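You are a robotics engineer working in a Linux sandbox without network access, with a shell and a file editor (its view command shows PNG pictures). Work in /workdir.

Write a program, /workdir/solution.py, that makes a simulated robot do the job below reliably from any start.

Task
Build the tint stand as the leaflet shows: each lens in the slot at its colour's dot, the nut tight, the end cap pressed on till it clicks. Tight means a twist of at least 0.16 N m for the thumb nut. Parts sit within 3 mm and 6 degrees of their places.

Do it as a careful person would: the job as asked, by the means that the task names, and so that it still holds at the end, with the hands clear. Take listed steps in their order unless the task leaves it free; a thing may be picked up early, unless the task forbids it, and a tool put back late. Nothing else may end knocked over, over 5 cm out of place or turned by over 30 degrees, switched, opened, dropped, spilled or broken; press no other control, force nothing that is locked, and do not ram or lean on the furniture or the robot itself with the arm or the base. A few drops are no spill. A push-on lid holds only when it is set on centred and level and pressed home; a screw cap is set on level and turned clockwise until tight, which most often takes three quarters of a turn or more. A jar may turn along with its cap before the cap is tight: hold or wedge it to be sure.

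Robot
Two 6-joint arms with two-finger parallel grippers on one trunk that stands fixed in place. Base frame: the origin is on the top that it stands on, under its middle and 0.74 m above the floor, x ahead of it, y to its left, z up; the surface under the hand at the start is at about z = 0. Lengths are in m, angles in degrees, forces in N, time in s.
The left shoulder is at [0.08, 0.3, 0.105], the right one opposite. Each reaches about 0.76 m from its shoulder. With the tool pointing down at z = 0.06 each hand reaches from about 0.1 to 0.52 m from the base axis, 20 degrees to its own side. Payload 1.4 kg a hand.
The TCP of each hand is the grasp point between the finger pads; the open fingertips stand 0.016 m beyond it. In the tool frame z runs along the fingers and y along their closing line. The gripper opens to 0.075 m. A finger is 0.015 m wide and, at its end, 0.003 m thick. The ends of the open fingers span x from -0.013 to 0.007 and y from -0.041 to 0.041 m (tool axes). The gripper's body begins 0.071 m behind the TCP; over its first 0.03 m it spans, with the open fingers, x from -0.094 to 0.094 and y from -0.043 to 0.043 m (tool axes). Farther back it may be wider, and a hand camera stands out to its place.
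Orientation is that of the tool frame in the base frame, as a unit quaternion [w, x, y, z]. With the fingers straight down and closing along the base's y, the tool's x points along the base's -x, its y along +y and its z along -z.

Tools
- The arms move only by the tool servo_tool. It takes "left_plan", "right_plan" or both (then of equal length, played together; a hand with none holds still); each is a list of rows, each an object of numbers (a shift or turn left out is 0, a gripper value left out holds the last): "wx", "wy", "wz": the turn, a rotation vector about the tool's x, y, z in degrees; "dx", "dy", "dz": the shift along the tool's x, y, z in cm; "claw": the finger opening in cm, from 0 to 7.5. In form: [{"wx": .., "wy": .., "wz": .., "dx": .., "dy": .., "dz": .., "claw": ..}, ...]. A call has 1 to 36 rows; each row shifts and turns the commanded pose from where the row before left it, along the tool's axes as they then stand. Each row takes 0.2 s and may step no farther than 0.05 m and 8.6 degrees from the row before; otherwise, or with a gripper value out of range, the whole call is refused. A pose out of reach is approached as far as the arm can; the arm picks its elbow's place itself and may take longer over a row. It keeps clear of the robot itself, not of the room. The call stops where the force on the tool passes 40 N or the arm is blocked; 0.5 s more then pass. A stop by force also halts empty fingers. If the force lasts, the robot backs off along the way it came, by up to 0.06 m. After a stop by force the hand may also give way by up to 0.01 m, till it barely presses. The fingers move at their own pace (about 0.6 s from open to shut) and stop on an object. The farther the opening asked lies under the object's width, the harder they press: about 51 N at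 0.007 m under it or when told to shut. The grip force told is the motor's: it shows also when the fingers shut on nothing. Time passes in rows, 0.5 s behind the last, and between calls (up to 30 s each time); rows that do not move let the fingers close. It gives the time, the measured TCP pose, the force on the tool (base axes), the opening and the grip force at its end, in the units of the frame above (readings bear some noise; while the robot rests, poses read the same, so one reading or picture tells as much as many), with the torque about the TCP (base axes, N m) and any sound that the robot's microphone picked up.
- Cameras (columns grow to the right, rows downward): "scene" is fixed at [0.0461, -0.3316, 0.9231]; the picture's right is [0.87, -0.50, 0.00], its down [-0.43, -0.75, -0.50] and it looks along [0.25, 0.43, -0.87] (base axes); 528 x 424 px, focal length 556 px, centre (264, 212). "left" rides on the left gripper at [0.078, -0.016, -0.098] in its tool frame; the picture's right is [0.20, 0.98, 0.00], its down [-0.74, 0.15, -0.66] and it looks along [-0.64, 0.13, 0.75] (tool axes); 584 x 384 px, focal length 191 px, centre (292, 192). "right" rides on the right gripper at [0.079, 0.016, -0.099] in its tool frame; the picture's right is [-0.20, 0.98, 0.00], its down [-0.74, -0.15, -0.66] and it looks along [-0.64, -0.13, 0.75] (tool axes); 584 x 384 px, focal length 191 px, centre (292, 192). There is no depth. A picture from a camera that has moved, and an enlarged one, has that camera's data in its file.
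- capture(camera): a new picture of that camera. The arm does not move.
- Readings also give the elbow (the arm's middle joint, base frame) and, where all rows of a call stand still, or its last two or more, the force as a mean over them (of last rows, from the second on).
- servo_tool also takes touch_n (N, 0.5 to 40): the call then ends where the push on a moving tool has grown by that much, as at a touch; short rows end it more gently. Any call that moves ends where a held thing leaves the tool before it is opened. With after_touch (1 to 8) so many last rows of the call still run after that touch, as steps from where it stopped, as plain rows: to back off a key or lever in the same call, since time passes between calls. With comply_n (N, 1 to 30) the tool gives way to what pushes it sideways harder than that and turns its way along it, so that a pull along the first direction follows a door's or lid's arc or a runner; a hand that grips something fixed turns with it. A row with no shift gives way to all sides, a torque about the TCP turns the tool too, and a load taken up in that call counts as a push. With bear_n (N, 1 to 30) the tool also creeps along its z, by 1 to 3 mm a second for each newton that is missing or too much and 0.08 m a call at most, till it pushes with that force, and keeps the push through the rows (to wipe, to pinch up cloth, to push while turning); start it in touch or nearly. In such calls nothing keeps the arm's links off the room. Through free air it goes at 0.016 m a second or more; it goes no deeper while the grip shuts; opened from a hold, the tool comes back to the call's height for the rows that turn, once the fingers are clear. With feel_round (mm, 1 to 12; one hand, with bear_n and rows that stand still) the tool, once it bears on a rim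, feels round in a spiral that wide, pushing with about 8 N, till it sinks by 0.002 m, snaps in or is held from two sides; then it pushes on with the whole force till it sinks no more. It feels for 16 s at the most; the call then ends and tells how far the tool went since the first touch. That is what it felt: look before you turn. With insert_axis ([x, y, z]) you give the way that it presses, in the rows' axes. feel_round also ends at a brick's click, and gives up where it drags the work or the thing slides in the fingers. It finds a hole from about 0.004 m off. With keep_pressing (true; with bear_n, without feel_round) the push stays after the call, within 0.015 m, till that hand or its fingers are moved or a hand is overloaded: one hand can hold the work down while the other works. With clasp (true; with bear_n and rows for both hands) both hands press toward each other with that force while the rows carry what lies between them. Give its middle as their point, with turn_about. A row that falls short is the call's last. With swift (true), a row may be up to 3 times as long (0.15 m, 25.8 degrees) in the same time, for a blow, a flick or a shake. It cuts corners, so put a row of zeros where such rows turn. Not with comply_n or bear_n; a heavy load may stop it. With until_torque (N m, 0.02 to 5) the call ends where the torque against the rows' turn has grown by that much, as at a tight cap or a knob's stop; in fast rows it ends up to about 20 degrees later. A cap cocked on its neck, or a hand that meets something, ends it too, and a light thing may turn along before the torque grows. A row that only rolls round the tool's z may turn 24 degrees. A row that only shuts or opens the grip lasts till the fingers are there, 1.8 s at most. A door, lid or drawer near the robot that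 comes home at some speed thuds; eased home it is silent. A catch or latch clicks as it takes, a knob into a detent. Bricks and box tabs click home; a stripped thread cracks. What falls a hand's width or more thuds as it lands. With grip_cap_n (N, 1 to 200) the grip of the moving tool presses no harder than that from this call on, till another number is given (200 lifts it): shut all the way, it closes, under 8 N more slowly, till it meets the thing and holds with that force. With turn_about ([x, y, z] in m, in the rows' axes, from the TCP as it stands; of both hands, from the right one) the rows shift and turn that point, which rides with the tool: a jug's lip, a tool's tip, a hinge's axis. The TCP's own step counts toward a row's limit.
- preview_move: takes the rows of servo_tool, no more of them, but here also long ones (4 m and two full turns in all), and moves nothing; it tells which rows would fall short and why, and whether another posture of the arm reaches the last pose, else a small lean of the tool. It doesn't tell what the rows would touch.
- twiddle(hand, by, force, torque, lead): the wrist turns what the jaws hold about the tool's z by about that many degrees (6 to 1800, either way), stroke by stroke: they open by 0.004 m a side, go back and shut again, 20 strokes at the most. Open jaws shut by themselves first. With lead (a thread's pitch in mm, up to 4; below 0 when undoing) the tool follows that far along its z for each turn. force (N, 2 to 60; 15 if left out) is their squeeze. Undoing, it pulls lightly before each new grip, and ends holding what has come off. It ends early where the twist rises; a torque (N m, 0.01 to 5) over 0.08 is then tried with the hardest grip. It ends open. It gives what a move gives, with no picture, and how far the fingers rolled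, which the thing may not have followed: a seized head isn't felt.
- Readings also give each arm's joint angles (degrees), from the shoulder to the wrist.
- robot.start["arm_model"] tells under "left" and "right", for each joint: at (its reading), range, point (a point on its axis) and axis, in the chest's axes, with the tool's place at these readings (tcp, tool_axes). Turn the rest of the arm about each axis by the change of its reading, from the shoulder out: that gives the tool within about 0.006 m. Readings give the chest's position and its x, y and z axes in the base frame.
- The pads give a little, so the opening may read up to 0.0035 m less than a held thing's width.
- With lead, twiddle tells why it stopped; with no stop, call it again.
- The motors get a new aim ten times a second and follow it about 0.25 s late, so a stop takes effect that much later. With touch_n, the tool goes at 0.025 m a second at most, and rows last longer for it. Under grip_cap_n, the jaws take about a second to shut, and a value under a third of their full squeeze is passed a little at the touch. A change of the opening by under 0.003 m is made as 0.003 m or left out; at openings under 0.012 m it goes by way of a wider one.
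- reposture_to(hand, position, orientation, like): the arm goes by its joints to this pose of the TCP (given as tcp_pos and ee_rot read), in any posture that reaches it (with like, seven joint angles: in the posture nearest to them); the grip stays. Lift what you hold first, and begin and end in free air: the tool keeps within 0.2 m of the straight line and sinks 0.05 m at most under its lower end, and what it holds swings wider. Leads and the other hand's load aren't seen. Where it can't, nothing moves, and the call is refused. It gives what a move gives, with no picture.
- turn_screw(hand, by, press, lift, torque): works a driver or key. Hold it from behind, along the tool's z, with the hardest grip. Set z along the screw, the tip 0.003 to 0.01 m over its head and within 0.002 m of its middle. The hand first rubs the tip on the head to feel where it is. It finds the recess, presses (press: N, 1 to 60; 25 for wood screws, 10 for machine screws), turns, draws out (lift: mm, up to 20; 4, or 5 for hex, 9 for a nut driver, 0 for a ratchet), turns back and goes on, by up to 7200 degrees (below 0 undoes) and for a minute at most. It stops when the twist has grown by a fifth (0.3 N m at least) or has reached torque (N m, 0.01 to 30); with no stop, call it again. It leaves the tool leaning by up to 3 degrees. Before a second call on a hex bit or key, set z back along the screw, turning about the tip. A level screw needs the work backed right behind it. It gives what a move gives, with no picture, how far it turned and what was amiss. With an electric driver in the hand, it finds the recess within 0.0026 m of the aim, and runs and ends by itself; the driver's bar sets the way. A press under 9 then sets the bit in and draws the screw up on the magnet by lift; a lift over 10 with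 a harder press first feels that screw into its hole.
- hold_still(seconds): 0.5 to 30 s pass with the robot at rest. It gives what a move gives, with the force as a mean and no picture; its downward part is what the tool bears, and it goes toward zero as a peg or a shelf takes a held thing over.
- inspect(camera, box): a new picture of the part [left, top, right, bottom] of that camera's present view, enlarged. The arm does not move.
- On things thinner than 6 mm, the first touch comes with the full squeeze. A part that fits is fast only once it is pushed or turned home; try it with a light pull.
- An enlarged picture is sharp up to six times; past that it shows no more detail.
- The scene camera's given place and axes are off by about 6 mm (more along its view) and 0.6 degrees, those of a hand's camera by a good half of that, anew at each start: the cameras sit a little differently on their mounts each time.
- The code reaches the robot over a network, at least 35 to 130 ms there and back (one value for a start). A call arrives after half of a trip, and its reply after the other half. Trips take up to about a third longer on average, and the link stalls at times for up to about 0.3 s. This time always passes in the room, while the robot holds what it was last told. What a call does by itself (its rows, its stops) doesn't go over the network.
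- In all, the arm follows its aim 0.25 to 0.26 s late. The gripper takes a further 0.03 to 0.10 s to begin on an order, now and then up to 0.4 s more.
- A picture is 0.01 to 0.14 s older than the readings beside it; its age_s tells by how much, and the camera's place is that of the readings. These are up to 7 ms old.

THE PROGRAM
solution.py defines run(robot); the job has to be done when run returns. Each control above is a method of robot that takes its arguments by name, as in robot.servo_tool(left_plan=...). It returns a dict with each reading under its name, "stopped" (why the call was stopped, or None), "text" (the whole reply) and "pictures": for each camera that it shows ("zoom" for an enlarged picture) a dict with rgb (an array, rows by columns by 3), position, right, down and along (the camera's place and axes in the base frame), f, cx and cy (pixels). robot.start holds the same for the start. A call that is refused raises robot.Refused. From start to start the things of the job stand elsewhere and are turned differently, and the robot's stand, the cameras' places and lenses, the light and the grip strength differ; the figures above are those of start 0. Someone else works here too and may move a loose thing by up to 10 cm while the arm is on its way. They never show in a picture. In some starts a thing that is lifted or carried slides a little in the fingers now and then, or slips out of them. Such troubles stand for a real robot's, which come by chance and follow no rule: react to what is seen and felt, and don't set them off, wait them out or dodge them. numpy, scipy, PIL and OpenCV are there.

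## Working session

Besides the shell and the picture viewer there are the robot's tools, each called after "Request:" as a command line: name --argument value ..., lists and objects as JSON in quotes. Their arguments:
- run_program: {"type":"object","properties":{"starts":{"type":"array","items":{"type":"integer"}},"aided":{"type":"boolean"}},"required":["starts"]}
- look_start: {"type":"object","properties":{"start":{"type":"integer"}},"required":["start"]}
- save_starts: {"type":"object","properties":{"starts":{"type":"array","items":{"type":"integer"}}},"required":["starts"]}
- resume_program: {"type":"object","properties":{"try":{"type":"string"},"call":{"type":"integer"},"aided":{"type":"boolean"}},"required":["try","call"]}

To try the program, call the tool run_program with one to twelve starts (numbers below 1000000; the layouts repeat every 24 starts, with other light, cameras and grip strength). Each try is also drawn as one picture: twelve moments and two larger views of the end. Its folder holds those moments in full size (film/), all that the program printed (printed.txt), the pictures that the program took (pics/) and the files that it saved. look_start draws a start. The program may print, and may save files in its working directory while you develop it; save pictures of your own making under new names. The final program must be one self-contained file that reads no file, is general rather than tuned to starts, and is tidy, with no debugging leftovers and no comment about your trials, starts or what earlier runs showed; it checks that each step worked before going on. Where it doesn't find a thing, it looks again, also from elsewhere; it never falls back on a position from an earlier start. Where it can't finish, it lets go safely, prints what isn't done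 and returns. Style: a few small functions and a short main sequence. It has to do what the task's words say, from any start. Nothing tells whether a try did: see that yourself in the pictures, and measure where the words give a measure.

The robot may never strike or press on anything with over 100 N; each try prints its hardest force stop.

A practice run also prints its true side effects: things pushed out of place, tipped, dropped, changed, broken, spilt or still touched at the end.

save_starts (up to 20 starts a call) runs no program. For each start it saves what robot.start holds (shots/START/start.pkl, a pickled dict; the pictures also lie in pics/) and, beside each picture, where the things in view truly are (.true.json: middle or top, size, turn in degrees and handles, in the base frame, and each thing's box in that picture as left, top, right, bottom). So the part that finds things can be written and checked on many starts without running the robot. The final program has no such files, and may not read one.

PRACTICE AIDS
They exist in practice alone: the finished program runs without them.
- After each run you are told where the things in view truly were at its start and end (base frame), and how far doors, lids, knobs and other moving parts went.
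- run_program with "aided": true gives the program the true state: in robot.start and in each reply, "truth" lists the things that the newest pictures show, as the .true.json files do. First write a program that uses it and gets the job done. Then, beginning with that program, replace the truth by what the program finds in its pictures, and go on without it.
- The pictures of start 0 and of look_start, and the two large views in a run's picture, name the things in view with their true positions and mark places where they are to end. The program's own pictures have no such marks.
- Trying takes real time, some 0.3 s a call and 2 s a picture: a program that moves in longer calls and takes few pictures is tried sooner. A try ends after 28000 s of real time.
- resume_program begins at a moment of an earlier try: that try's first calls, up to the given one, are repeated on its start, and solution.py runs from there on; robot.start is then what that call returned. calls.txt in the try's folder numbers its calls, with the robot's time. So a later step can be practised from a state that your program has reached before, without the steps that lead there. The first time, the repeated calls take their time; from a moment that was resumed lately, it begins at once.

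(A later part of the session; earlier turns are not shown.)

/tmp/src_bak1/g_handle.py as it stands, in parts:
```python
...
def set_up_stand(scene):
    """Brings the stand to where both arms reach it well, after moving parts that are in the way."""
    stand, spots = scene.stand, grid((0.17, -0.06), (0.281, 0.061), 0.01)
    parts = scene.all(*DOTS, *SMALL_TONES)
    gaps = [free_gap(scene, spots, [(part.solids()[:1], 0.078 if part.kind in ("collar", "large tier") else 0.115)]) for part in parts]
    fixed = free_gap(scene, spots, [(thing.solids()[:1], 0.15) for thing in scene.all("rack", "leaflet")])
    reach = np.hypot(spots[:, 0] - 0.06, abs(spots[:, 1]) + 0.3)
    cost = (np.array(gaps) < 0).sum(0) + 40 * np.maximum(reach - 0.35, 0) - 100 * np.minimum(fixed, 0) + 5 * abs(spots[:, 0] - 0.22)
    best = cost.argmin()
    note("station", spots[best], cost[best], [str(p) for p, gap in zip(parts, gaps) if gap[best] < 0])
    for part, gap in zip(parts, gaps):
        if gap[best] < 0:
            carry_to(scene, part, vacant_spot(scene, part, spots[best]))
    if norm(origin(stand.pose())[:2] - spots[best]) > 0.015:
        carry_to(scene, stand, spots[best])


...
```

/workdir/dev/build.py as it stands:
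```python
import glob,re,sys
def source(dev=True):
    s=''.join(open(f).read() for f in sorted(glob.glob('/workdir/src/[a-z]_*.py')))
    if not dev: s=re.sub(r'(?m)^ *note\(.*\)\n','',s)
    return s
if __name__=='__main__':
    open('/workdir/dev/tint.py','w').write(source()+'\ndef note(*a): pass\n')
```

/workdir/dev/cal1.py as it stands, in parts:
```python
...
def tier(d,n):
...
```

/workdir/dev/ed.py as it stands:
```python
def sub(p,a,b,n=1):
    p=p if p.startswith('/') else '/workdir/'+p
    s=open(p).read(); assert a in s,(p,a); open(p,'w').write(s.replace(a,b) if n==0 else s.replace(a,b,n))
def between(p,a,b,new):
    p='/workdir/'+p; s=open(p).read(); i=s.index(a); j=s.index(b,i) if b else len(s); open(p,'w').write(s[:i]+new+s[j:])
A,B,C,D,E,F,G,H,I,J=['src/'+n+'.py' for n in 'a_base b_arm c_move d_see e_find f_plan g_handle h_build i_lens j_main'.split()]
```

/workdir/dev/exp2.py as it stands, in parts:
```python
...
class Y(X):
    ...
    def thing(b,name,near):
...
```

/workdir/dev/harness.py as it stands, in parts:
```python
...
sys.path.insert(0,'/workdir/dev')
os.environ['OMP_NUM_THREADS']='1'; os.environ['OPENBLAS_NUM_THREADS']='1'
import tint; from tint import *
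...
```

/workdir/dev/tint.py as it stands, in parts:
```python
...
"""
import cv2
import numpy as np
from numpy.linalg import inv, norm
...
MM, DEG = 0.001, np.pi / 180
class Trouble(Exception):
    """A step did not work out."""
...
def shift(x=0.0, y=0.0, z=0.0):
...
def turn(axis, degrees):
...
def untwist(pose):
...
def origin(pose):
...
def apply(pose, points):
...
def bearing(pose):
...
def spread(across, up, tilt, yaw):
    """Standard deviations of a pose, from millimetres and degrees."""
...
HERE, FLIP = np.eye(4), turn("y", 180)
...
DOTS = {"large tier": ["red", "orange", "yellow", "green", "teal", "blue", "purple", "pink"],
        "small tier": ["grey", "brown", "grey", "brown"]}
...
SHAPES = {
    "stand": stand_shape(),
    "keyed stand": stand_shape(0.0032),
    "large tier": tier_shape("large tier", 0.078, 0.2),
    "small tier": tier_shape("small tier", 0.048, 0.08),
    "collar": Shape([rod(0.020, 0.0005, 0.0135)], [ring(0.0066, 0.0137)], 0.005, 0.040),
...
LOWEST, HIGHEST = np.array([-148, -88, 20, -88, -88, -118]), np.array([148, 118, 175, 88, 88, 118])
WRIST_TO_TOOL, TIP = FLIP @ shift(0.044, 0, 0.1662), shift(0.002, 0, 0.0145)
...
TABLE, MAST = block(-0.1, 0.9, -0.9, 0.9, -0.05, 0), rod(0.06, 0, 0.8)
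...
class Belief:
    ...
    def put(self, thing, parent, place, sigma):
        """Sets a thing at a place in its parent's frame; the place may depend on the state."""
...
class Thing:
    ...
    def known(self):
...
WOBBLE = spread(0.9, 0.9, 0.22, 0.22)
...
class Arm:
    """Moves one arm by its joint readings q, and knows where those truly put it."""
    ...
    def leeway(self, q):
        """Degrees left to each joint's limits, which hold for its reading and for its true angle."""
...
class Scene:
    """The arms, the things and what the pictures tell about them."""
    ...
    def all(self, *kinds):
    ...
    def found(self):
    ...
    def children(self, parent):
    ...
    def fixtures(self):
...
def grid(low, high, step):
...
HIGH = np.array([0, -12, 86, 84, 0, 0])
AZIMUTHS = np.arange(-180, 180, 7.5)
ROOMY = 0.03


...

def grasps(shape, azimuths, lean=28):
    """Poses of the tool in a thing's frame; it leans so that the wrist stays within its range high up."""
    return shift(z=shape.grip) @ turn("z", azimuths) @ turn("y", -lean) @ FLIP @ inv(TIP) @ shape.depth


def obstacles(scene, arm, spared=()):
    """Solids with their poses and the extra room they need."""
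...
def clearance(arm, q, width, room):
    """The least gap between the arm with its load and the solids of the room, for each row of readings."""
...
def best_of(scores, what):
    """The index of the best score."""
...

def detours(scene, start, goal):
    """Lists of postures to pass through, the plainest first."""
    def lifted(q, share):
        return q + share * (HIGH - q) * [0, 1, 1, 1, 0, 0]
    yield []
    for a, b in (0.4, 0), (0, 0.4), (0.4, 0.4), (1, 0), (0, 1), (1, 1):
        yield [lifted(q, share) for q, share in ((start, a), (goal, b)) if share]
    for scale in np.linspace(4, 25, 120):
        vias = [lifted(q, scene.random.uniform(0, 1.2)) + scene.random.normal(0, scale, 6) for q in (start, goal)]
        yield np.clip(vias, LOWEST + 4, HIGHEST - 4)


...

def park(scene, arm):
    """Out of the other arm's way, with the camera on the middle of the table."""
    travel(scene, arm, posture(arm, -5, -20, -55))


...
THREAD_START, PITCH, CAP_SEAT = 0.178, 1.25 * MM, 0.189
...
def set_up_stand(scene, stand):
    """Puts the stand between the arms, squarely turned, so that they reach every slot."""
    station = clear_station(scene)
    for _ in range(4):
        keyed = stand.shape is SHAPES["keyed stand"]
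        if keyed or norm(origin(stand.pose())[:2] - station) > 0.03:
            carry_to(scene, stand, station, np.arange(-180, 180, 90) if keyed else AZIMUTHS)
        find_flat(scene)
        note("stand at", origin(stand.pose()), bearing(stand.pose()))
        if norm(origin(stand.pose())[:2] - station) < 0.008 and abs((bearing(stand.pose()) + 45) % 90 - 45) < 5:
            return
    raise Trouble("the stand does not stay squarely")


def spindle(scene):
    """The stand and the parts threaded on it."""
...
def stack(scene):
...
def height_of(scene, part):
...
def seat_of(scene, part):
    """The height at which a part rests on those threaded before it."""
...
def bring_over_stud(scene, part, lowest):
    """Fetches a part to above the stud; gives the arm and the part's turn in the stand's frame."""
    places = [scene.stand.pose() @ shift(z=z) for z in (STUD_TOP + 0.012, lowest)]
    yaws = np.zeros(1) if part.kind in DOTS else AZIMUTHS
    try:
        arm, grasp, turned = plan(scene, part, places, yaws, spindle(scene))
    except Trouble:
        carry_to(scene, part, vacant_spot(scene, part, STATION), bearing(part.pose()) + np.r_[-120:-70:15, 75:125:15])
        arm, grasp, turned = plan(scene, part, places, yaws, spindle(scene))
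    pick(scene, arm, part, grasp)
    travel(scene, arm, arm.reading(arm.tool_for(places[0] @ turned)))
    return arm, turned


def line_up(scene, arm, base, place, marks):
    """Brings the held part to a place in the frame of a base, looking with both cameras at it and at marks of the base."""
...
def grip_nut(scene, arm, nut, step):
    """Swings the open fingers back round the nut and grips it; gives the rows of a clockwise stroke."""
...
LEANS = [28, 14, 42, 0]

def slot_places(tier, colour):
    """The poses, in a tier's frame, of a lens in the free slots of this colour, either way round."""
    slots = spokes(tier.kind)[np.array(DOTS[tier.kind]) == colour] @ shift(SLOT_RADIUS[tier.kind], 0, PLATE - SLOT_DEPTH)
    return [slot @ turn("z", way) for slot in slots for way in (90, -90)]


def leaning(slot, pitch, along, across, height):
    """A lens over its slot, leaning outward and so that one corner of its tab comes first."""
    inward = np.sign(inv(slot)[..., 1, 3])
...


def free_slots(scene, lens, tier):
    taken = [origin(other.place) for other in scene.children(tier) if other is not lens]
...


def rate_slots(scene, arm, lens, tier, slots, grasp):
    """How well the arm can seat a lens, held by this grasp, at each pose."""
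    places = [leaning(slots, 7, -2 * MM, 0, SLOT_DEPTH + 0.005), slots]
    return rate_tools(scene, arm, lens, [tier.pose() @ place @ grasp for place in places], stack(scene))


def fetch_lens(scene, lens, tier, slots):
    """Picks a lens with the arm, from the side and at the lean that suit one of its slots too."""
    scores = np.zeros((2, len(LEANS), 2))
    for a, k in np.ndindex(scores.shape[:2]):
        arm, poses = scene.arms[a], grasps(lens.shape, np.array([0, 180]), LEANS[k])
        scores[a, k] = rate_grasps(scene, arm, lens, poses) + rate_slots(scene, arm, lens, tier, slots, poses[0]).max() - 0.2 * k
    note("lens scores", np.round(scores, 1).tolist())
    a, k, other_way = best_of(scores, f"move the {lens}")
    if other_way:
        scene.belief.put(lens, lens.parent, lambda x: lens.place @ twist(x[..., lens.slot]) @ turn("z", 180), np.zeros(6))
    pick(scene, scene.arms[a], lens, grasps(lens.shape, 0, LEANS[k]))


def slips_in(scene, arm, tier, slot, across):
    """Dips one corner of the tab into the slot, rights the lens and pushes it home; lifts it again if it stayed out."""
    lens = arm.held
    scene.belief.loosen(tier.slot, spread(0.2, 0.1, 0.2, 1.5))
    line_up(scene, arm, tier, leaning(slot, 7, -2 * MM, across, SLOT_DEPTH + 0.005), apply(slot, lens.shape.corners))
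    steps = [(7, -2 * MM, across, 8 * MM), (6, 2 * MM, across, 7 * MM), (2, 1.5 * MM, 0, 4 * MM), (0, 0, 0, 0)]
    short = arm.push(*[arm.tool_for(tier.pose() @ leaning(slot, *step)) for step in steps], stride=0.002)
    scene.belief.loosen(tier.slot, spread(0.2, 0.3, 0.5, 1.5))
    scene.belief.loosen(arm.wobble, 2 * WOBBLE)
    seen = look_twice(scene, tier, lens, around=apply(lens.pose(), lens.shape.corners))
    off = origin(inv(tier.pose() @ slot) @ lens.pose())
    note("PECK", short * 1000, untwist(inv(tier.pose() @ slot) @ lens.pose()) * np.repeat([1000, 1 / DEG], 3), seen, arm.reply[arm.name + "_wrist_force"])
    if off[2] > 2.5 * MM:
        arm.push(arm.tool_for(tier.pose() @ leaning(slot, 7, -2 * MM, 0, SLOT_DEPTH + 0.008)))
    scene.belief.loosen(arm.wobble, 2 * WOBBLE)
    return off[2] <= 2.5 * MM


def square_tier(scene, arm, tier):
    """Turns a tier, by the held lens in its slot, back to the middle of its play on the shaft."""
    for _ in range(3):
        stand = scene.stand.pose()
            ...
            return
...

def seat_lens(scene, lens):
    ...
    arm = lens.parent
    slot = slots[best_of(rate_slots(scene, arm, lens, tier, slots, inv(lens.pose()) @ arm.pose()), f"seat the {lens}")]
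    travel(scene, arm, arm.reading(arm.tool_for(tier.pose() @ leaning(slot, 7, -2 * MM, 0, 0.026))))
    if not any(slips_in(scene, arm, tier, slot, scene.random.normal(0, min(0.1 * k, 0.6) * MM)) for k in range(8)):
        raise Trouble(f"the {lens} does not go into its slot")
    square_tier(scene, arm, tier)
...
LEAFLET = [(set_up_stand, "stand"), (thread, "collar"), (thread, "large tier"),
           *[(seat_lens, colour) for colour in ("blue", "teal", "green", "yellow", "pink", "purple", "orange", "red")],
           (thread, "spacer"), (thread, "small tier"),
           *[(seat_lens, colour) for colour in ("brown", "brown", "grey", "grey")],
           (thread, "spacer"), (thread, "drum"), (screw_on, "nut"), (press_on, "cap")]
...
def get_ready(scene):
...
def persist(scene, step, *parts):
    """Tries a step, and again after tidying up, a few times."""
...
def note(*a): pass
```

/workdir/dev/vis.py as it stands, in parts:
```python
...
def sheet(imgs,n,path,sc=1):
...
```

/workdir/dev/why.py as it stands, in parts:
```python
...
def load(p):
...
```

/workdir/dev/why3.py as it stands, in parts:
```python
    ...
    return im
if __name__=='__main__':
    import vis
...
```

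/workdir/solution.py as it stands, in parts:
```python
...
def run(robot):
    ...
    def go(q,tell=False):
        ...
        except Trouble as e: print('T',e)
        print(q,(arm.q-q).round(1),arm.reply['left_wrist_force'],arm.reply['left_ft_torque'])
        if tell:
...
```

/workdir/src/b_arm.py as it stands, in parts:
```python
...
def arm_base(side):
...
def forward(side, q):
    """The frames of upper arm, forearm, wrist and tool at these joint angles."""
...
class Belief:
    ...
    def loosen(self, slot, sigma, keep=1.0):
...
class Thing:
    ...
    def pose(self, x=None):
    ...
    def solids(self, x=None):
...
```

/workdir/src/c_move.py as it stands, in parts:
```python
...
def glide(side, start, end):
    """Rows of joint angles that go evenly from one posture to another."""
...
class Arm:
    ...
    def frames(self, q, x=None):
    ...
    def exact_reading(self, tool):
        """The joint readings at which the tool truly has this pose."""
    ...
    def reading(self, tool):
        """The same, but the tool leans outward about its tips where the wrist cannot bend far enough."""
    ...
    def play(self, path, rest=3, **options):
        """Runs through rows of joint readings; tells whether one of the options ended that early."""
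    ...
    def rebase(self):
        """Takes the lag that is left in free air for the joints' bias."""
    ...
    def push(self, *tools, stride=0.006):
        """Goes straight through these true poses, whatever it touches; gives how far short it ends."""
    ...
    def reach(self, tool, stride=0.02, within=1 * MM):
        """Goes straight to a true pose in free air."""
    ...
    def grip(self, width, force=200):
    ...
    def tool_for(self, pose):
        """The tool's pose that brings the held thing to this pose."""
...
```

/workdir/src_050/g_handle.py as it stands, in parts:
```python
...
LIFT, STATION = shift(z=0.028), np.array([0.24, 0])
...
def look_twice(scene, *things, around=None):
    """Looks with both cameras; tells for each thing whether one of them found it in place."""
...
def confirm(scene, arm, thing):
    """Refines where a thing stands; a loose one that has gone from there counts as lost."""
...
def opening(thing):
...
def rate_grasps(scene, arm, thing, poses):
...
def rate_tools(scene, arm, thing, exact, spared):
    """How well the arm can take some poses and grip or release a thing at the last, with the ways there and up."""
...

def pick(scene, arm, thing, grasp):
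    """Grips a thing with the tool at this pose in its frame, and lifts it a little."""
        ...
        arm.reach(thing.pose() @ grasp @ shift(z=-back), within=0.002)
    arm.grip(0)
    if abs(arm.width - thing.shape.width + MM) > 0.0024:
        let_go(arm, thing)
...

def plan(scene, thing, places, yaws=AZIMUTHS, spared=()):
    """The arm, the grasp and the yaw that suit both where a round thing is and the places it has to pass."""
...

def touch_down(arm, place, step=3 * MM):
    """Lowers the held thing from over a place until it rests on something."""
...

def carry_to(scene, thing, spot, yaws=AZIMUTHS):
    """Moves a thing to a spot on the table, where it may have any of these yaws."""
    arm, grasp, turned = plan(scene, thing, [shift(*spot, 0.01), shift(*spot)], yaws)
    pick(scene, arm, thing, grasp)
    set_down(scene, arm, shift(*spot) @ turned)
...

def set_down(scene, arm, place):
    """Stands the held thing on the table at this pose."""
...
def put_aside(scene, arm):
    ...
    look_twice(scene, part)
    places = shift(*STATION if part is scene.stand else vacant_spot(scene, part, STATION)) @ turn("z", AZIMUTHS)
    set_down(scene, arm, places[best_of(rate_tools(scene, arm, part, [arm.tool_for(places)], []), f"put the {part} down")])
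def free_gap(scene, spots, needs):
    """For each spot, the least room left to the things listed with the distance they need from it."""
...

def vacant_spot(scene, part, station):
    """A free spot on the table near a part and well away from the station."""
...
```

```bash
cd /workdir; sed -n 84,104p runs/049_start2/log.txt | cut -c1-260; echo ......; sed -n 988,997p runs/050_start2/log.txt | cut -c1-260; sed -n 1016,1040p runs/050_start2/log.txt | cut -c1-260; sed -n 1058,1066p runs/050_start2/calls.txt | cut -c1-200; echo; sed -n 300,480p runs/050_start2/log.txt | grep -E 'PECK|seat_lens|SEATED' | cut -c1-200
```

```text
[113 209s]   fit left nut 0.97 moved [-2.1  0.3 -0.   0.   0.  -0.4] 
[113 209s] park left
[114 214s] carry_to stand
[114 214s] pick right stand
[117 221s]   fit right stand 0.69 moved [ 0.8  0.6  0.   0.  -0.  -0. ] err [-6.1  1.9 -0.4] dyaw 10 tilt 0 z [0.0, 0.199]
[117 221s]   fit right stand 0.69 moved [ 0.9  0.6  0.   0.  -0.   0.1] err [-6.   1.9 -0.4] dyaw 10 tilt 0 z [0.0, 0.199]
[117 221s]   fit right stand 0.7 moved [ 1.3  0.8  0.   0.  -0.   1.9] err [-5.6  2.1 -0.4] dyaw 12 tilt 0 z [0.0, 0.199]
[122 228s]   fit right stand 0.65 moved [ 0.1  0.   0.  -0.  -0.  -0. ] err [-6.   1.9 -0.4] dyaw 10 tilt 0 z [0.0, 0.199]
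[122 228s]   fit right stand 0.67 moved [ 0.3 -0.3  0.  -0.   0.   0.4] err [-5.7  1.6 -0.4] dyaw 10 tilt 0 z [0.0, 0.199]
[122 228s]   fit right stand 0.64 moved [ 0.3  0.2  0.  -0.   0.   4.1] err [-5.7  2.1 -0.4] dyaw 14 tilt 0 z [0.0, 0.199]
[129 241s] !! Trouble in pick the stand does not sit right in the hand
[129 241s] !! Trouble in carry_to the stand does not sit right in the hand
[129 241s] !! trouble the stand does not sit right in the hand
[129 241s] recover
[129 241s] park left
[132 247s] park right
[133 253s] survey
[138 265s]   fit left large tier 0.96 moved [-0. -0.  0.  0. -0.  0.] err [-6.1  2.9  0.2] dyaw 0 tilt 0 z [0.0, 0.03]
[139 265s]   fit left small tier 0.98 moved [-0.1  0.  -0.   0.   0.   0. ] err [-3.9  2.2 -0.1] dyaw 0 tilt 0 z [0.0, 0.03]
[140 265s]   fit left rack 0.89 moved [ 0.   0.1 -0.  -0.  -0.   0. ] 
[141 265s]   fit left stand 0.87 moved [-1.3 -2.8  0.   0.   0.   0. ] err [-5.3  1.2 -0.5] dyaw 0 tilt 0 z [0.0, 0.199]
......
[1051 1792s] park left
[1053 1796s]   fit left drum 0.97 moved [-0.   0.  -0.  -0.  -0.1  0.4] 
[1054 1796s]   fit right drum 0.96 moved [ 0.   0.  -0.   0.   0.1 -0.1] 
[1054 1796s] CHECKPOINT 1054 DONE drum real 1756 cpu 124
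[1054 1796s]    stack [('spindle base', [0.245, -0.004, 0.1], 2.0, 0), ('large tier', [0.245, -0.004, 0.043], 3.0, 0), ('small tier', [0.245, -0.004, 0.101], 0.0, 0)]
[1054 1796s] pick left nut
[1057 1802s]   fit left nut 0.98 moved [ 0.3  0.   0.   0.   0.  -0.4] 
[1059 1804s]   fit left nut 0.97 moved [-0.1  0.1 -0.   0.   0.  -0.1] 
[1062 1810s] stop time: 1810.0
left_tcp_pos: [0.4009, 0.2765, 0.0505]
stopped in row 7 (left hand): the held thing left the tool; the commanded pose is now the measured one
[1062 1810s] !! Trouble in pick the left arm was stopped: stopped in row 7 (left hand): the held thing left the tool; the commanded pose is now the measured one
[1062 1810s] !! trouble the left arm was stopped: stopped in row 7 (left hand): the held thing left the tool; the commanded pose is now the measured one
[1062 1810s] recover
[1064 1814s] park left
[1065 1818s] park right
[1067 1820s]   fit left stand 0.84 moved [-0.2 -0.8 -0.  -0.  -0.   0.1] err [-6.5  0.7 -0.3] dyaw -1 tilt 0 z [0.0, 0.199]
[1067 1820s]   fit left large tier 0.91 moved [-1.1 -0.3 -0.1  0.1 -0.1  0.7] err [-6.6  0.8 -0.5] dyaw -0 tilt 0 z [0.028, 0.058]
[1067 1820s]   fit left small tier 0.98 moved [ 0.1 -1.  -0.1  0.   0.  -0.2] err [-5.7  1.3  0.3] dyaw 0 tilt 0 z [0.086, 0.116]
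[1068 1820s]   fit right stand 0.66 moved [-0.8 -0.1  0.  -0.  -0.  -0. ] err [-7.2  2.1 -0.3] dyaw -0 tilt 0 z [0.0, 0.199]
[1068 1820s]   fit right stand 0.82 moved [ 0.3  0.1  0.  -0.   0.  -0. ] err [-7.   1.  -0.3] dyaw -0 tilt 0 z [0.0, 0.199]
[1068 1820s]   fit right large tier 0.92 moved [-0.5  0.5  0.3  0.  -0.   0.2] err [-6.   1.  -0.1] dyaw 0 tilt 0 z [0.028, 0.058]
[1068 1820s]   fit right small tier 0.96 moved [ 0.1 -0.3 -0.2 -0.  -0.  -0.2] err [-5.5  1.1  0.1] dyaw 0 tilt 0 z [0.086, 0.116]
[1068 1820s] survey
[1073 1833s]   fit left rack 0.89 moved [ 0.  -0.2 -0.   0.  -0.  -0. ] 
[1074 1833s]   fit left collar 0.46 moved [ 5.3  2.8  0.   0.  -0.   0. ] err [158.  281.4 -14.1] dyaw 119 tilt 0 z [0.014, 0.028]
[1074 1833s]   fit left spacer 0.47 moved [-1.   4.3 -0.  -0.  -0.   0. ] err [ 150.4  286.1 -116.1] dyaw 32 tilt 0 z [0.116, 0.144]
[1074 1833s]   fit left drum 0.43 moved [-1.5 -0.2 -0.  -0.   0.   0. ] 
[1074 1833s]   fit left nut 0.99 moved [-0.6  0.5 -0.   0.   0.   0. ] 
[1074 1833s] small [0.397 0.277 0.   ] {'nut': 0.94}
[1074 1833s]   fit left nut 0.99 moved [-0.6  0.5 -0.   0.   0.   0. ] 
[1074 1833s] park left
[1076 1845s] park right
[1077 1847s] park left
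[1078 1849s] park right
1058 1804.5 s servo_tool
1059 1804.5 s inspect
1060 1806.5 s servo_tool
1061 1807.7 s servo_tool
1062 1810.0 s servo_tool
1063 1811.0 s servo_tool
1064 1813.8 s servo_tool
1065 1818.0 s servo_tool
1066 1819.6 s servo_tool

[396 705s] PECK [ 0.4512  0.542  -0.489 ] [ 0.5949  0.1061  0.8535 -0.0336  0.188   0.6982] [True, True] [3.0, -1.6, 1.4]
[404 715s] SEATED True [-0.05    0.0689  0.0612  0.1937 -0.1388  1.7171] [('spind', 1.0), ('large', 0.0)] [0, 0, 0]
[428 757s] PECK [ 1.6841  0.9583 -7.481 ] [-1.9538 -1.5806 10.3674  1.1563 -1.2551  4.8928] [True, True] [-0.8, 0.9, 16.4]
[438 773s] PECK [ 0.067   0.364  -0.2248] [ 0.7075 -0.4775  0.1704  0.2877  0.1099  0.4829] [True, True] [3.8, -1.9, 4.3]
[449 786s] SEATED True [0.0071 0.0067 0.046  0.7838 0.0273 1.3968] [('spind', 1.0), ('large', 1.0)] [0, 0, 0, 0]
[475 833s] PECK [ 1.0361 -0.8758 -7.1406] [-1.9184 -0.4498  9.9205 -1.3283  0.3039 -1.2038] [True, True] [0.8, -2.2, 13.1]
[483 847s] PECK [ 1.7501 -2.3298 -8.4987] [-3.3217 -0.1411 10.1499 -1.0913  0.252  -0.7821] [True, True] [0.5, -1.8, 13.4]
[493 863s] PECK [ 2.4078 -3.3349 -7.7896] [-3.1012 -0.1891 10.0081 -1.445   0.3661  0.4707] [True, True] [-0.2, 0.2, 19.9]
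[500 875s] PECK [ 2.5735 -3.65   -8.1   ] [-3.7399  0.0843 10.0935 -1.114   0.2892  0.0775] [True, True] [-0.5, -1.7, 18.8]
[510 891s] PECK [ 3.6376 -2.6533 -8.0917] [-3.4252 -0.3116 10.0115 -1.0236  0.6566  0.3357] [True, True] [1.0, 0.2, 19.2]
[518 904s] PECK [ 3.1157 -3.1948 -8.5062] [-3.6132  0.1385 10.0908 -0.8229  0.2068  0.0857] [True, True] [0.8, -0.6, 18.3]
[528 920s] PECK [ 3.8508 -3.5209 -8.7638] [-4.0269 -0.1602 10.112  -1.0164  0.5251  0.5273] [True, True] [0.5, -1.0, 16.9]
[538 935s] PECK [ 2.6925 -3.0012 -8.2774] [-3.1617  0.2003  9.998  -0.9307  0.5963  0.3533] [True, True] [0.4, 0.7, 18.1]
```

```bash
cd /workdir; for d in runs/049_start* runs/050_start*; do echo == $d; awk '/ pick /{p=$0} /  fit/{ if (match($0,/moved \[[^]]*\]/)) { s=substr($0,RSTART+7,RLENGTH-8); n=split(s,v," "); m=sqrt(v[1]^2+v[2]^2+v[3]^2); r=sqrt(v[4]^2+v[5]^2); if (r>5) print substr($0,1,170) } }' $d/log.txt | head -12; done
```

```text
== runs/049_start0
== runs/049_start1
== runs/049_start2
[799 1384s]   fit left brown lens 0.93 moved [-0.1  0.1  0.2 -5.2 -0.2 -0.4] err [-5.3  1.2 -0.1] dyaw -90 tilt 5 z [0.09, 0.141]
== runs/049_start3
== runs/049_start4
[179 291s]   fit left large tier 0.44 moved [-0.1  3.9 -5.7  0.2  5.3 -0.5] err [-5.7  1.8  7.4] dyaw -1 tilt 1 z [0.011, 0.046]
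== runs/049_start5
[498 817s]   fit left purple lens 0.62 moved [-8.2 -0.6  8.4  6.2 -4.5 -8.9] err [  4.3 -12.4  11.6] dyaw 80 tilt 8 z [0.045, 0.1]
== runs/050_start0
== runs/050_start2
[889 1531s]   fit right brown lens 0.91 moved [ 0.  -0.5 -0.2 -6.2  0.   0.2] err [-7.2  1.5 -0.2] dyaw -90 tilt 6 z [0.006, 0.057]
== runs/050_start3
== runs/050_start4
[295 495s]   fit left teal lens 0.68 moved [-0.5 -0.8 -0.4  4.1  5.2  1.1] err [1.3 3.3 1.1] dyaw -87 tilt 1 z [0.032, 0.083]
== runs/050_start6
== runs/050_start7
== runs/050_start8
== runs/050_start9
```

```bash
cd /workdir; cat > tmp.py <<'EOF'
import sys; sys.path.insert(0,'/workdir/dev')
from ed import *
between(F,'def detours(','def park(','''def detours(scene, arm, goal):
    """Lists of postures to pass through, the plainest first, each with the share of the usual room it has to keep."""
    def lifted(q, share):
        return q + share * (HIGH - q) * [0, 1, 1, 1, 0, 0]

    def way_out(q, scale):
        up, back, share = scene.random.uniform(0, [0.05, 0.06, 1.2])
        out = arm.reading(shift(z=up) @ arm.frames(q)[-1] @ shift(z=-back))
        return list(np.clip([out, lifted(out, share) + scene.random.normal(0, scale, 6)], LOWEST + 4, HIGHEST - 4))
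    for a, b in (0, 0), (0.4, 0), (0, 0.4), (0.4, 0.4), (1, 0), (0, 1), (1, 1):
        yield [lifted(q, share) for q, share in ((arm.aim, a), (goal, b)) if share], 1
    for need in np.linspace(0, 1, 160):
        yield way_out(arm.aim, 20 * need) + way_out(goal, 20 * need)[::-1], min(1.3 - need, 1)


def travel(scene, arm, goal):
    """Takes the arm to these joint readings by a way that has room all along."""
    room = obstacles(scene, arm) + [(TABLE, HERE, 0)]
    ends = clearance(arm, np.array([arm.aim, goal]), arm.width, room)
    for vias, care in detours(scene, arm, goal):
        stops = [arm.aim, *vias, goal]
        path = np.vstack([arm.aim] + [glide(arm.side, a, b) for a, b in zip(stops, stops[1:])])
        checked = np.r_[(path[:-1] + path[1:]) / 2, path]
        tips = origin(forward(arm.side, checked)[-1])
        growing = ends - 0.3 * abs(ends) + 0.15 * care * norm(tips[:, None] - tips[[len(path) - 1, -1]], axis=2)
        if (clearance(arm, checked, arm.width, room) >= np.minimum(growing.min(1), 0.02 * care)).all():
            arm.play(path[1:])
            return arm.rebase()
    raise Trouble(f"no free way for the {arm.name} arm")


''')
sub(F,'''ROOMY = 0.03
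''','''LEANS = [28, 14, 42, 0, -14, -26, -34]
ROOMY = 0.03
''')
sub(F,'lean=28)','lean=LEANS[0])')
between(G,'def plan(','def touch_down(','''def plan(scene, thing, places, yaws, leans, spared=()):
    """The arm, the grasp and the yaw that suit both where a round thing is and the places it has to pass."""
    poses, scores = [grasps(thing.shape, AZIMUTHS, lean) for lean in leans], []
    steps = np.round((AZIMUTHS[:, None] + yaws + 180) / 7.5).astype(int) % len(AZIMUTHS)
    for arm, k in product(scene.arms, range(len(leans))):
        placing = rate_tools(scene, arm, thing, [place @ poses[k] for place in places], spared)
        scores.append(rate_grasps(scene, arm, thing, poses[k])[:, None] + placing[steps] - 0.2 * k)
        if thing.shape is SHAPES["keyed stand"]:
            scores[-1][abs(np.sin(AZIMUTHS * DEG)) > 0.4] = -np.inf
        if thing.kind in DOTS:
            scores[-1] -= (yaws / 70) ** 2
    a, k, g, y = best_of(np.reshape(scores, (2, len(leans), *steps.shape)), f"move the {thing}")
    return scene.arms[a], poses[k][g], turn("z", yaws[y])


''')
between(G,'def carry_to(','def set_down(','''def carry_to(scene, thing, place, yaws=AZIMUTHS):
    """Moves a thing to a place on the table, where it may be turned by any of these yaws."""
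    arm, grasp, turned = plan(scene, thing, [shift(z=0.01) @ place, place], yaws, LEANS[:1] if thing is scene.stand else LEANS)
    pick(scene, arm, thing, grasp)
    set_down(scene, arm, place @ turned)
    park(scene, arm)


''')
sub(G,'''places = shift(*STATION if part is scene.stand else vacant_spot(scene, part, STATION)) @ turn("z", AZIMUTHS)''','''places = (shift(*STATION) if part is scene.stand else vacant_place(scene, part)) @ turn("z", AZIMUTHS)''')
between(G,'def vacant_spot(',None,'''def vacant_place(scene, part):
    """A free place near a part and well away from the station, turned toward its arm as the stand is."""
    spots, size, (x, y, _) = grid((0.14, -0.56), (0.46, 0.57), 0.02), part.shape.radius, origin(part.pose())
    others = [pair for thing in scene.found() if thing is not part for pair in thing.solids()[:1]] + scene.fixtures()
    room = np.minimum(free_gap(scene, spots, [(others, size)]), norm(spots - STATION, axis=1) - 0.11 - size)
    base = origin(arm_base(np.sign(y)))[:2]
    awkward = np.maximum(abs(norm(spots - base, axis=1) - 0.29) - 0.05, 0)
    score = np.minimum(room, 0.06) + 3 * np.minimum(room - 0.015, 0) - 0.05 * norm(spots - [x, y], axis=1) - 0.5 * awkward
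    spot = spots[(score + scene.random.normal(0, 0.004 * scene.troubles, len(spots))).argmax()]
    return shift(*spot) @ turn("z", bearing(scene.stand.pose()) + np.angle((spot - base) @ [1, 1j] / ((STATION - base) @ [1, 1j]), True))
''')
sub(H,"carry_to(scene, part, vacant_spot(scene, part, spots[best]))","carry_to(scene, part, vacant_place(scene, part))")
sub(H,"carry_to(scene, stand, station, np","carry_to(scene, stand, shift(*station), np")
between(H,'''    try:
        arm, grasp, turned = plan(''','    pick(scene, arm, part, grasp)','''    for relays_left in 2, 1, 0:
        try:
            arm, grasp, turned = plan(scene, part, places, yaws, LEANS[:1], spindle(scene))
            break
        except Trouble:
            if not relays_left:
                raise
            carry_to(scene, part, vacant_place(scene, part))
''')
sub(A,'import cv2\n','from itertools import product\n\nimport cv2\n')
between(I,'LEANS = ','def slot_places','''LENS_LEANS, SWAYS, DIP = [28, 14, 42, 0, 54, -14], [0, -5, 5], 9.5


''')
between(I,'def leaning(','def free_slots','''def leaning(slot, way, pitch, along, outward, height):
    """A lens over its slot, leaning outward and so that the corner at one end of its tab comes first."""
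    inward, corner = np.sign(inv(slot)[..., 1, 3]), shift(0.009 * way)
    lean = corner @ turn("y", way * pitch) @ turn("x", 0.8 * inward * pitch) @ inv(corner)
    return slot @ shift(way * along * MM, -inward * outward * MM, height * MM) @ lean


''')
between(I,'def rate_slots(','def square_tier','''def rate_slots(scene, arm, lens, tier, slots, grasp):
    """How well the arm can seat a lens, held by this grasp, with either corner first at each pose."""
    places = [np.vstack([leaning(slots, way, DIP, 0, 0, 10) for way in (1, -1)]), np.r_[slots, slots]]
    return rate_tools(scene, arm, lens, [tier.pose() @ place @ grasp for place in places], stack(scene)).reshape(2, -1)


def fetch_lens(scene, lens, tier, slots):
    """Picks a lens with the arm, from the side and at the lean that suit one of its slots too.

    A lens has play in its rack, so a hand at the end of its reach may sway it a little."""
    ways = [lens.place @ turn("x", sway) @ turn("z", way) for sway in SWAYS for way in (0, 180)]
    scores = np.zeros((2, len(LENS_LEANS), len(ways)))
    for a, k in np.ndindex(scores.shape[:2]):
        arm, grasp = scene.arms[a], grasps(lens.shape, 0, LENS_LEANS[k])
        picking = rate_tools(scene, arm, lens, [lens.parent.pose() @ ways @ grasp], [lens.parent]) - np.repeat(np.abs(SWAYS), 2) / 4
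        scores[a, k] = picking + rate_slots(scene, arm, lens, tier, slots, grasp).max() - 0.2 * k
    a, k, w = best_of(scores, f"move the {lens}")
    note("lens choice", a, LENS_LEANS[k], SWAYS[w // 2], scores.max().round(1))
    pick(scene, scene.arms[a], lens, grasps(lens.shape, 0, LENS_LEANS[k]), ways[w])


def slips_in(scene, arm, tier, slot, way, doubt):
    """Dips a corner of the tab into the slot, feels for its wall and its end, rights the lens and pushes it home.

    Lifts it again if it stayed out."""
    lens, aim = arm.held, slot @ shift(*scene.random.normal(0, doubt, 2))
    scene.belief.loosen(tier.slot, spread(0.2, 0.1, 0.2, 1.5))
    line_up(scene, arm, tier, leaning(aim, way, DIP, -2.5, -1.2, 15), apply(slot, lens.shape.corners))
    steps = [(DIP, -2.5, -1.2, 8.3), (DIP, -2.5, 1.4, 8.3), (DIP, -1.5, 0, 8), (DIP, 2.5, 0, 8), (0.6 * DIP, 2, 0, 4.5), (0, 0, 0, 0)]
    short = arm.push(*[arm.tool_for(tier.pose() @ leaning(aim, way, *step)) for step in steps], stride=0.002)
    scene.belief.loosen(tier.slot, spread(0.2, 0.3, 0.5, 1.5))
    scene.belief.loosen(arm.wobble, 2 * WOBBLE)
    seen = look_twice(scene, tier, lens, around=apply(lens.pose(), lens.shape.corners))
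    inside = origin(inv(tier.pose() @ slot) @ lens.pose())[2] < 2.5 * MM
    note("PECK", way, short * 1000, untwist(inv(tier.pose() @ slot) @ lens.pose()) * np.repeat([1000, 1 / DEG], 3), seen, arm.reply[arm.name + "_wrist_force"])
    if not inside:
        arm.push(arm.tool_for(tier.pose() @ slot @ shift(z=0.018)))
    scene.belief.loosen(arm.wobble, 2 * WOBBLE)
    return inside


''')
between(I,'    slot = slots[best_of(','        raise Trouble(f"the {lens} does not go into','''    scores = rate_slots(scene, arm, lens, tier, slots, inv(lens.pose()) @ arm.pose())
    first, k = best_of(scores, f"seat the {lens}")
    slot, ways = slots[k], [(1, -1)[w] for w in (first, 1 - first) if scores[w, k] > -np.inf]
    travel(scene, arm, arm.reading(arm.tool_for(tier.pose() @ leaning(slot, ways[0], DIP, -2.5, 0, 26))))
    if not any(slips_in(scene, arm, tier, slot, ways[n % len(ways)], min(0.15 * n, 0.7) * MM) for n in range(8)):
''')
between(G,'def pick(','    arm.grip(0)\n','''def pick(scene, arm, thing, grasp, place=None):
    """Grips a thing with the tool at this pose in its frame, and lifts it a little.

    A lens is gripped at a place in its rack, into which the fingers bring it."""
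    def tool():
        return (thing.pose() if place is None else thing.parent.pose() @ place) @ grasp
    arm.grip(opening(thing))
    travel(scene, arm, arm.reading(tool() @ thing.shape.back))
    for back in 0.02, 0:
        before = origin(thing.pose())
        confirm(scene, arm, thing)
        if norm(origin(thing.pose()) - before) > 0.02:
            raise Trouble(f"the {thing} has moved")
        arm.reach(tool() @ shift(z=-back), within=0.002)
''')
EOF
python3 tmp.py; python3 dev/build.py; sed -n '/def pick/,/def let_go/p' src/g_handle.py
```

```text
def pick(scene, arm, thing, grasp, place=None):
    """Grips a thing with the tool at this pose in its frame, and lifts it a little.

    A lens is gripped at a place in its rack, into which the fingers bring it."""
    def tool():
        return (thing.pose() if place is None else thing.parent.pose() @ place) @ grasp
    arm.grip(opening(thing))
    travel(scene, arm, arm.reading(tool() @ thing.shape.back))
    for back in 0.02, 0:
        before = origin(thing.pose())
        confirm(scene, arm, thing)
        if norm(origin(thing.pose()) - before) > 0.02:
            raise Trouble(f"the {thing} has moved")
        arm.reach(tool() @ shift(z=-back), within=0.002)
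    arm.grip(0)
    if abs(arm.width - thing.shape.width + MM) > 0.0024:
        let_go(arm, thing)
        raise Trouble(f"missed the {thing}")
    scene.belief.put(thing, arm, inv(grasp), IN_HAND * (thing.shape.width > 0.01 or [1, 0.25, 1, 0.4, 1, 0.4]))
    arm.held = thing
    arm.reach(LIFT @ arm.pose(), 0.01, 0.005)
    check_hold(scene, arm)


def check_hold(scene, arm):
    """Measures how the held thing sits in the fingers."""
    if arm.empty() or look(scene, arm, arm.held) == [False]:
        raise Trouble(f"the {arm.held} does not sit right in the hand")


def let_go(arm, thing, width=None):
```

```bash
cd /workdir; cat > dev/dry.py <<'EOF'
"""kinematic dry run, no perception"""
import sys,os,pickle,time; sys.path.insert(0,'/workdir/dev')
os.environ['OMP_NUM_THREADS']='1'; os.environ['OPENBLAS_NUM_THREADS']='1'
import tint; from tint import *
np.set_printoptions(precision=3,suppress=True,linewidth=200)
LAY=pickle.load(open('/workdir/dev/layouts.pkl','rb'))
LOG=[]; S={}
def note(*a):
    if a[0] in('lens choice','!! trouble','station','stand at','carry'): LOG.append(' '.join(map(str,a)))
tint.note=note
class R:
    class Refused(Exception): pass
    start=None
def read(arm,reply):
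    arm.q=np.array([0,-12,86,84,0,0.]); arm.width=.075; arm.reply={'left_wrist_force':0,'right_wrist_force':0,'left_ft_torque':[0,0,1],'right_ft_torque':[0,0,1],'text':'','stopped':None}
Arm.read=read
def play(arm,path,rest=3,**o):
    S['rows']+=len(path)+rest+2.5
    lee=arm.leeway(path).min()
    if lee<0.5: LOG.append('LIMIT %s %s %s'%(arm.name,arm.leeway(path).min(0).round(1),S.get('step')))
    arm.q=arm.aim=path[-1]; return False
Arm.play=play
def grip(arm,w,force=200):
    if w==0:
        t=min(S['scene'].found(),key=lambda t:norm(apply(t.pose(),[[0,0,t.shape.grip]])[0]-origin(arm.pose()@TIP))); w=t.shape.width-MM
    arm.width=w
Arm.grip=grip
def feel_down(arm,f,s):
    st=S['scene'].stand; h=THREAD_START if arm.held.kind=='nut' else CAP_SEAT
    arm.push(shift(z=h-origin(inv(st.pose())@arm.held.pose())[2])@arm.pose()); return True
Arm.feel_down=feel_down
tint.look=lambda scene,arm,*things,around=None:[True]*len(things)
tint.survey=lambda *a,**k:None
tint.get_ready=lambda scene:[park(scene,a) for a in scene.arms]
tint.touch_down=lambda arm,place:arm.push(arm.tool_for(place))
Scene.zoom=lambda *a,**k:None
tint.flat_votes=lambda p,stand,yaws:-abs((yaws+180)%360-180)
def stroke(scene,arm,nut,c):
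    arm.play(grip_nut(scene,arm,nut,6)); arm.grip(.04)
    scene.belief.put(nut,scene.stand,shift(z=max(height_of(scene,nut)-.004,seat_of(scene,nut))),np.zeros(6)); return height_of(scene,nut)<seat_of(scene,nut)+1e-4
tint.stroke=stroke
_c=tint.carry_to
def carry_to(scene,thing,place,*a):
    note('carry',thing,origin(thing.pose())[:2],origin(place)[:2]); return _c(scene,thing,place,*a)
tint.carry_to=carry_to
_p=tint.pick
def pick(scene,arm,thing,*a):
    if thing.kind=='stand' and thing.shape is not SHAPES['keyed stand']: S['flat']=1
    return _p(scene,arm,thing,*a)
tint.pick=pick
def build(layout,colours,seed):
    scene=Scene(R()); rng=np.random.default_rng(seed); S.update(scene=scene,rows=0); LOG.clear()
    for a in scene.arms: scene.belief.mean[a.offsets]=rng.normal(0,[1.4,1.4,1.9,1.9,1.5,1.5])
    for t,(k,x,y,yaw) in zip(scene.things,layout): scene.belief.put(t,None,shift(x,y)@turn('z',yaw),np.zeros(6))
    for l,c in zip(scene.all('lens'),colours): l.colour=c
    return scene
def go(scene,upto=99):
    done=[]
    try:
        tint.get_ready(scene)
        for step,name in LEAFLET[:upto]:
            part=next(t for t in scene.things if name in(t.kind,t.colour) and t not in done); S['step']=name
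            tint.persist(scene,step,part); done.append(part)
    except Trouble as e: return 'FAIL %s: %s at %s'%(name,e,origin(part.pose()) if part.known() else None)
    return 'ok'
if __name__=='__main__':
    for s in map(int,sys.argv[1:]):
        t=time.time(); scene=build(*LAY[s],s); r=go(scene)
        print(s,r,'%.0fs rows %.0fs'%(time.time()-t,S['rows']*.2),flush=True)
        print('    ',' | '.join(l[12:] for l in LOG if l.startswith('lens')))
        for l in LOG:
            if not l.startswith('lens'): print('    ',l)
EOF
(timeout 500 python3 dev/dry.py 0 1 2 3 4 5 > /tmp/d1.txt 2>&1 &) ; timeout 500 python3 dev/dry.py 6 7 8 9 10 11 > /tmp/d2.txt 2>&1; sleep 5; cat /tmp/d1.txt /tmp/d2.txt
```

```text
0 ok 27s rows 963s
     0 28 0 -6.0 | 1 14 0 -5.2 | 0 14 0 -6.0 | 1 28 0 -4.8 | 0 28 0 -4.8 | 1 28 0 -4.9 | 0 28 0 -5.1 | 1 28 0 -5.5 | 1 28 0 -4.8 | 0 28 0 -4.9 | 1 14 0 -5.3 | 0 14 0 -5.2
     station [0.23  0.005] 0.047970951118718075 ['small tier', 'collar']
     carry small tier [0.119 0.084] [0.28 0.34]
     carry collar [0.227 0.034] [0.32 0.52]
     carry stand [0.302 0.169] [0.23  0.005]
     stand at [0.23  0.005 0.   ] 22.500000078628663
     carry stand [0.23  0.005] [0.23  0.005]
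     stand at [0.23  0.005 0.   ] 90.0000000048352
     carry large tier [0.157 0.471] [0.16 0.56]
1 ok 35s rows 920s
     0 28 0 -5.1 | 1 28 0 -5.1 | 0 28 0 -4.7 | 1 28 0 -4.9 | 0 14 0 -5.7 | 1 28 0 -4.9 | 1 28 0 -4.6 | 1 14 0 -5.2 | 0 28 0 -4.8 | 1 28 0 -4.9 | 0 28 0 -5.9 | 1 28 0 -5.8
     station [0.24 0.  ] 0.05473777685956205 []
     carry stand [ 0.35  -0.125] [0.24 0.  ]
     stand at [ 0.24 -0.    0.  ] -7.500000289175453
     carry stand [ 0.24 -0.  ] [0.24 0.  ]
     stand at [0.24 0.   0.  ] -90.00000006633549
     carry small tier [ 0.18  -0.348] [ 0.16 -0.52]
2 ok 37s rows 981s
     0 28 0 -5.0 | 1 28 0 -5.3 | 0 28 0 -4.7 | 0 28 0 -4.9 | 0 28 0 -6.2 | 0 28 0 -4.8 | 1 28 0 -4.6 | 1 28 0 -5.0 | 0 28 0 -4.8 | 1 28 0 -4.9 | 1 14 0 -5.1 | 1 28 0 -5.8
     station [ 0.245 -0.02 ] 0.06327936253302954 ['nut']
     carry nut [0.296 0.014] [0.34 0.24]
     carry stand [0.177 0.187] [ 0.245 -0.02 ]
     stand at [ 0.245 -0.02   0.   ] -60.000000000141874
     carry stand [ 0.245 -0.02 ] [ 0.245 -0.02 ]
     stand at [ 0.245 -0.02   0.   ] -90.00000010273668
     carry small tier [0.43  0.147] [0.26 0.44]
3 ok 22s rows 982s
6 ok 24s rows 934s
     0 28 0 -5.2 | 1 28 0 -5.3 | 0 28 0 -4.8 | 1 28 0 -5.0 | 0 14 0 -6.0 | 1 28 0 -4.9 | 1 28 0 -4.8 | 1 14 0 -5.1 | 0 28 0 -4.9 | 0 28 0 -5.0 | 1 14 0 -5.2 | 0 14 0 -5.2
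     station [ 0.24  -0.015] 0.03500000000000003 []
     carry stand [ 0.203 -0.056] [ 0.24  -0.015]
     stand at [ 0.24  -0.015  0.   ] -172.49999999413708
     carry stand [ 0.24  -0.015] [ 0.24  -0.015]
     stand at [ 0.24  -0.015  0.   ] -89.99999935879234
     carry collar [ 0.127 -0.404] [ 0.28 -0.48]
7 ok 19s rows 894s
     0 28 0 -5.2 | 1 28 0 -5.1 | 0 28 0 -4.8 | 1 28 0 -5.0 | 0 14 0 -5.7 | 1 28 0 -4.9 | 1 28 0 -4.8 | 1 14 0 -5.2 | 0 28 0 -4.9 | 0 28 0 -5.0 | 0 14 0 -5.3 | 1 14 0 -5.2
     station [0.24 0.  ] 0.06898695856108267 []
     stand at [ 0.217 -0.013  0.   ] -75.0
     carry stand [ 0.217 -0.013] [0.24 0.  ]
     stand at [0.24 0.   0.  ] -90.00000003752176
     carry nut [ 0.154 -0.298] [ 0.3  -0.26]
8 ok 26s rows 977s
     0 28 0 -6.5 | 0 28 0 -5.3 | 0 14 0 -5.2 | 0 28 0 -4.6 | 0 28 0 -4.5 | 1 28 0 -4.9 | 0 28 0 -4.9 | 1 28 -5 -6.7 | 0 42 0 -5.4 | 0 28 0 -4.7 | 0 14 0 -5.0 | 0 14 0 -5.9
     station [0.235 0.02 ] 0.06961531689885361 ['small tier']
     carry small tier [ 0.255 -0.008] [ 0.34 -0.2 ]
     carry stand [0.317 0.211] [0.235 0.02 ]
     stand at [0.235 0.02  0.   ] 104.99999998077554
     carry stand [0.235 0.02 ] [0.235 0.02 ]
     stand at [0.235 0.02  0.   ] 89.99999996966253
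     carry large tier [0.159 0.534] [0.16 0.56]
9 ok 19s rows 983s
     0 28 0 -6.0 | 1 14 0 -5.2 | 1 54 0 -8.8 | 1 28 0 -4.9 | 0 28 0 -4.8 | 1 28 0 -4.9 | 0 28 0 -5.1 | 1 14 0 -5.3 | 0 28 0 -4.9 | 1 28 0 -5.0 | 0 14 0 -5.6 | 1 14 0 -5.4
     station [ 0.225 -0.02 ] 0.02949999999999997 ['small tier']
     carry small tier [ 0.163 -0.091] [ 0.14 -0.56]
     carry stand [ 0.442 -0.181] [ 0.225 -0.02 ]
     stand at [ 0.225 -0.02   0.   ] 142.5000000071339
     carry stand [ 0.225 -0.02 ] [ 0.225 -0.02 ]
     stand at [ 0.225 -0.02   0.   ] 89.99999995727191
     carry collar [ 0.61  -0.398] [ 0.38 -0.22]
10 ok 19s rows 1006s
     0 -14 0 -6.7 | 1 14 0 -5.1 | 0 14 0 -5.6 | 1 28 0 -4.8 | 0 28 0 -4.7 | 1 28 0 -5.1 | 0 28 0 -5.2 | 1 28 0 -5.1 | 1 28 0 -4.8 | 0 28 0 -4.9 | 1 14 0 -5.1 | 0 14 0 -5.2
     station [0.24 0.  ] 0.02478571752947331 ['large tier', 'small tier']
     carry large tier [0.142 0.069] [0.14 0.56]
     carry small tier [ 0.264 -0.104] [ 0.3  -0.38]
     carry stand [0.313 0.17 ] [0.24 0.  ]
     stand at [0.24 0.   0.  ] 157.50000004378938
     carry stand [0.24 0.  ] [0.24 0.  ]
     stand at [0.24 0.   0.  ] 89.99999996385756
     carry drum [0.143 0.221] [0.28 0.2 ]
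11 ok 18s rows 945s
     0 28 0 -5.1 | 1 28 0 -5.2 | 0 28 0 -4.8 | 1 28 0 -5.0 | 0 14 0 -5.6 | 1 28 0 -4.9 | 0 42 0 -6.5 | 1 14 0 -5.2 | 0 28 0 -4.9 | 1 28 0 -5.0 | 0 14 0 -5.3 | 1 14 0 -5.4
     station [0.24 0.  ] 0.09381135233977023 []
     carry stand [ 0.198 -0.064] [0.24 0.  ]
     stand at [0.24 0.   0.  ] -67.50000014435138
     carry stand [0.24 0.  ] [0.24 0.  ]
     stand at [0.24 0.   0.  ] -90.00000044019139
```

```bash
cd /workdir; cat > dev/t3.py <<'EOF'
from dry import *
scene=build(*LAY[1],1); print(go(scene,17))
for tier in scene.all(*DOTS):
  for lens in scene.children(tier):
    out=[]
    for arm in scene.arms:
      for lean in LENS_LEANS:
        for w in (0,180):
            g=grasps(lens.shape,w,lean); t=lens.pose()@g
            q=arm.exact_reading(np.array([t,t@lens.shape.back]))
            if arm.leeway(q).min()<3: continue
            spared=[lens,tier]+[x for x in stack(scene) if height_of(scene,x)>.08 and tier.kind=='large tier' and x is not scene.stand]
            out.append('%s%d/%d:%.0f'%(arm.name[0],lean,w,1000*clearance(arm,q,.0135,obstacles(scene,arm,spared)).min()))
    print(lens,origin(lens.pose())[:2].round(2),' '.join(out))
EOF
cd dev; python3 t3.py; cd ..; python3 - <<'EOF'
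import sys; sys.path.insert(0,'dev')
import vis,cv2,glob
ims=[cv2.imread('/workdir/shots/%d/pics/000_scene.png'%s)[...,::-1] for s in (6,8,9,1)]
vis.sheet(ims,2,'/workdir/tmp.png',1)
EOF
```

```text
ok
green lens [0.28 0.04] l28/0:10 l14/0:10 l42/0:10 l0/0:10 l54/0:7 r28/180:10 r14/180:10 r42/180:10 r0/0:10 r0/180:10 r54/180:7 r-14/0:7
pink lens [ 0.2  -0.04] l28/0:10 l14/0:10 l42/0:10 l54/0:2 r28/180:10 r14/0:10 r14/180:10 r42/180:10 r0/0:10 r0/180:10 r54/180:7 r-14/0:7 r-14/180:7
orange lens [ 0.28 -0.04] l28/180:10 l14/180:10 l42/180:10 l0/0:10 l-14/0:7 r28/0:10 r14/0:10 r42/0:10 r0/0:10 r54/0:7
blue lens [0.2  0.04] l28/0:10 l14/0:10 l14/180:10 l42/0:10 l0/0:10 l0/180:10 l54/0:7 l-14/0:7 l-14/180:7 r28/180:10 r14/180:10 r42/180:10 r0/180:10 r54/180:2
red lens [ 0.24 -0.06] l28/0:12 l14/0:12 l42/0:12 l0/180:12 l54/0:-18 l-14/180:7 r28/0:12 r14/0:12 r42/0:-0 r0/0:12 r54/0:-6 r-14/180:7
teal lens [0.24 0.06] l28/0:10 l14/0:10 l42/0:-0 l0/0:10 l54/0:-6 l-14/180:7 r28/0:10 r14/0:10 r42/0:10 r0/180:10 r54/0:-18 r-14/180:7
purple lens [0.18 0.  ] l28/180:10 l14/180:10 l42/180:10 l0/180:10 l54/180:7 r28/0:10 r14/0:10 r42/0:10 r0/0:10 r54/0:7
yellow lens [0.3 0. ] l28/180:10 l14/180:10 l42/180:10 l54/180:7 r28/0:10 r14/0:10 r42/0:10 r0/0:10 r54/0:7
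grey lens [ 0.24 -0.03] l28/0:-1 l42/0:2 l54/0:-16 l-14/180:2 r28/0:-1 r14/0:-3 r42/0:-7 r54/0:-15 r-14/180:2
brown lens [0.21 0.  ] l28/0:-1 l14/0:-3 l42/0:2 l54/0:4 r28/180:-1 r14/180:-3 r42/180:2 r54/180:4
brown lens [0.27 0.  ] l28/180:-1 l14/180:-3 l42/180:2 l54/180:4 r28/0:-1 r14/0:-3 r42/0:2 r54/0:4
grey lens [0.24 0.03] l28/0:-1 l14/0:-3 l42/0:-7 l54/0:-15 l-14/180:2 r28/0:-1 r42/0:2 r54/0:-16 r-14/180:2
```

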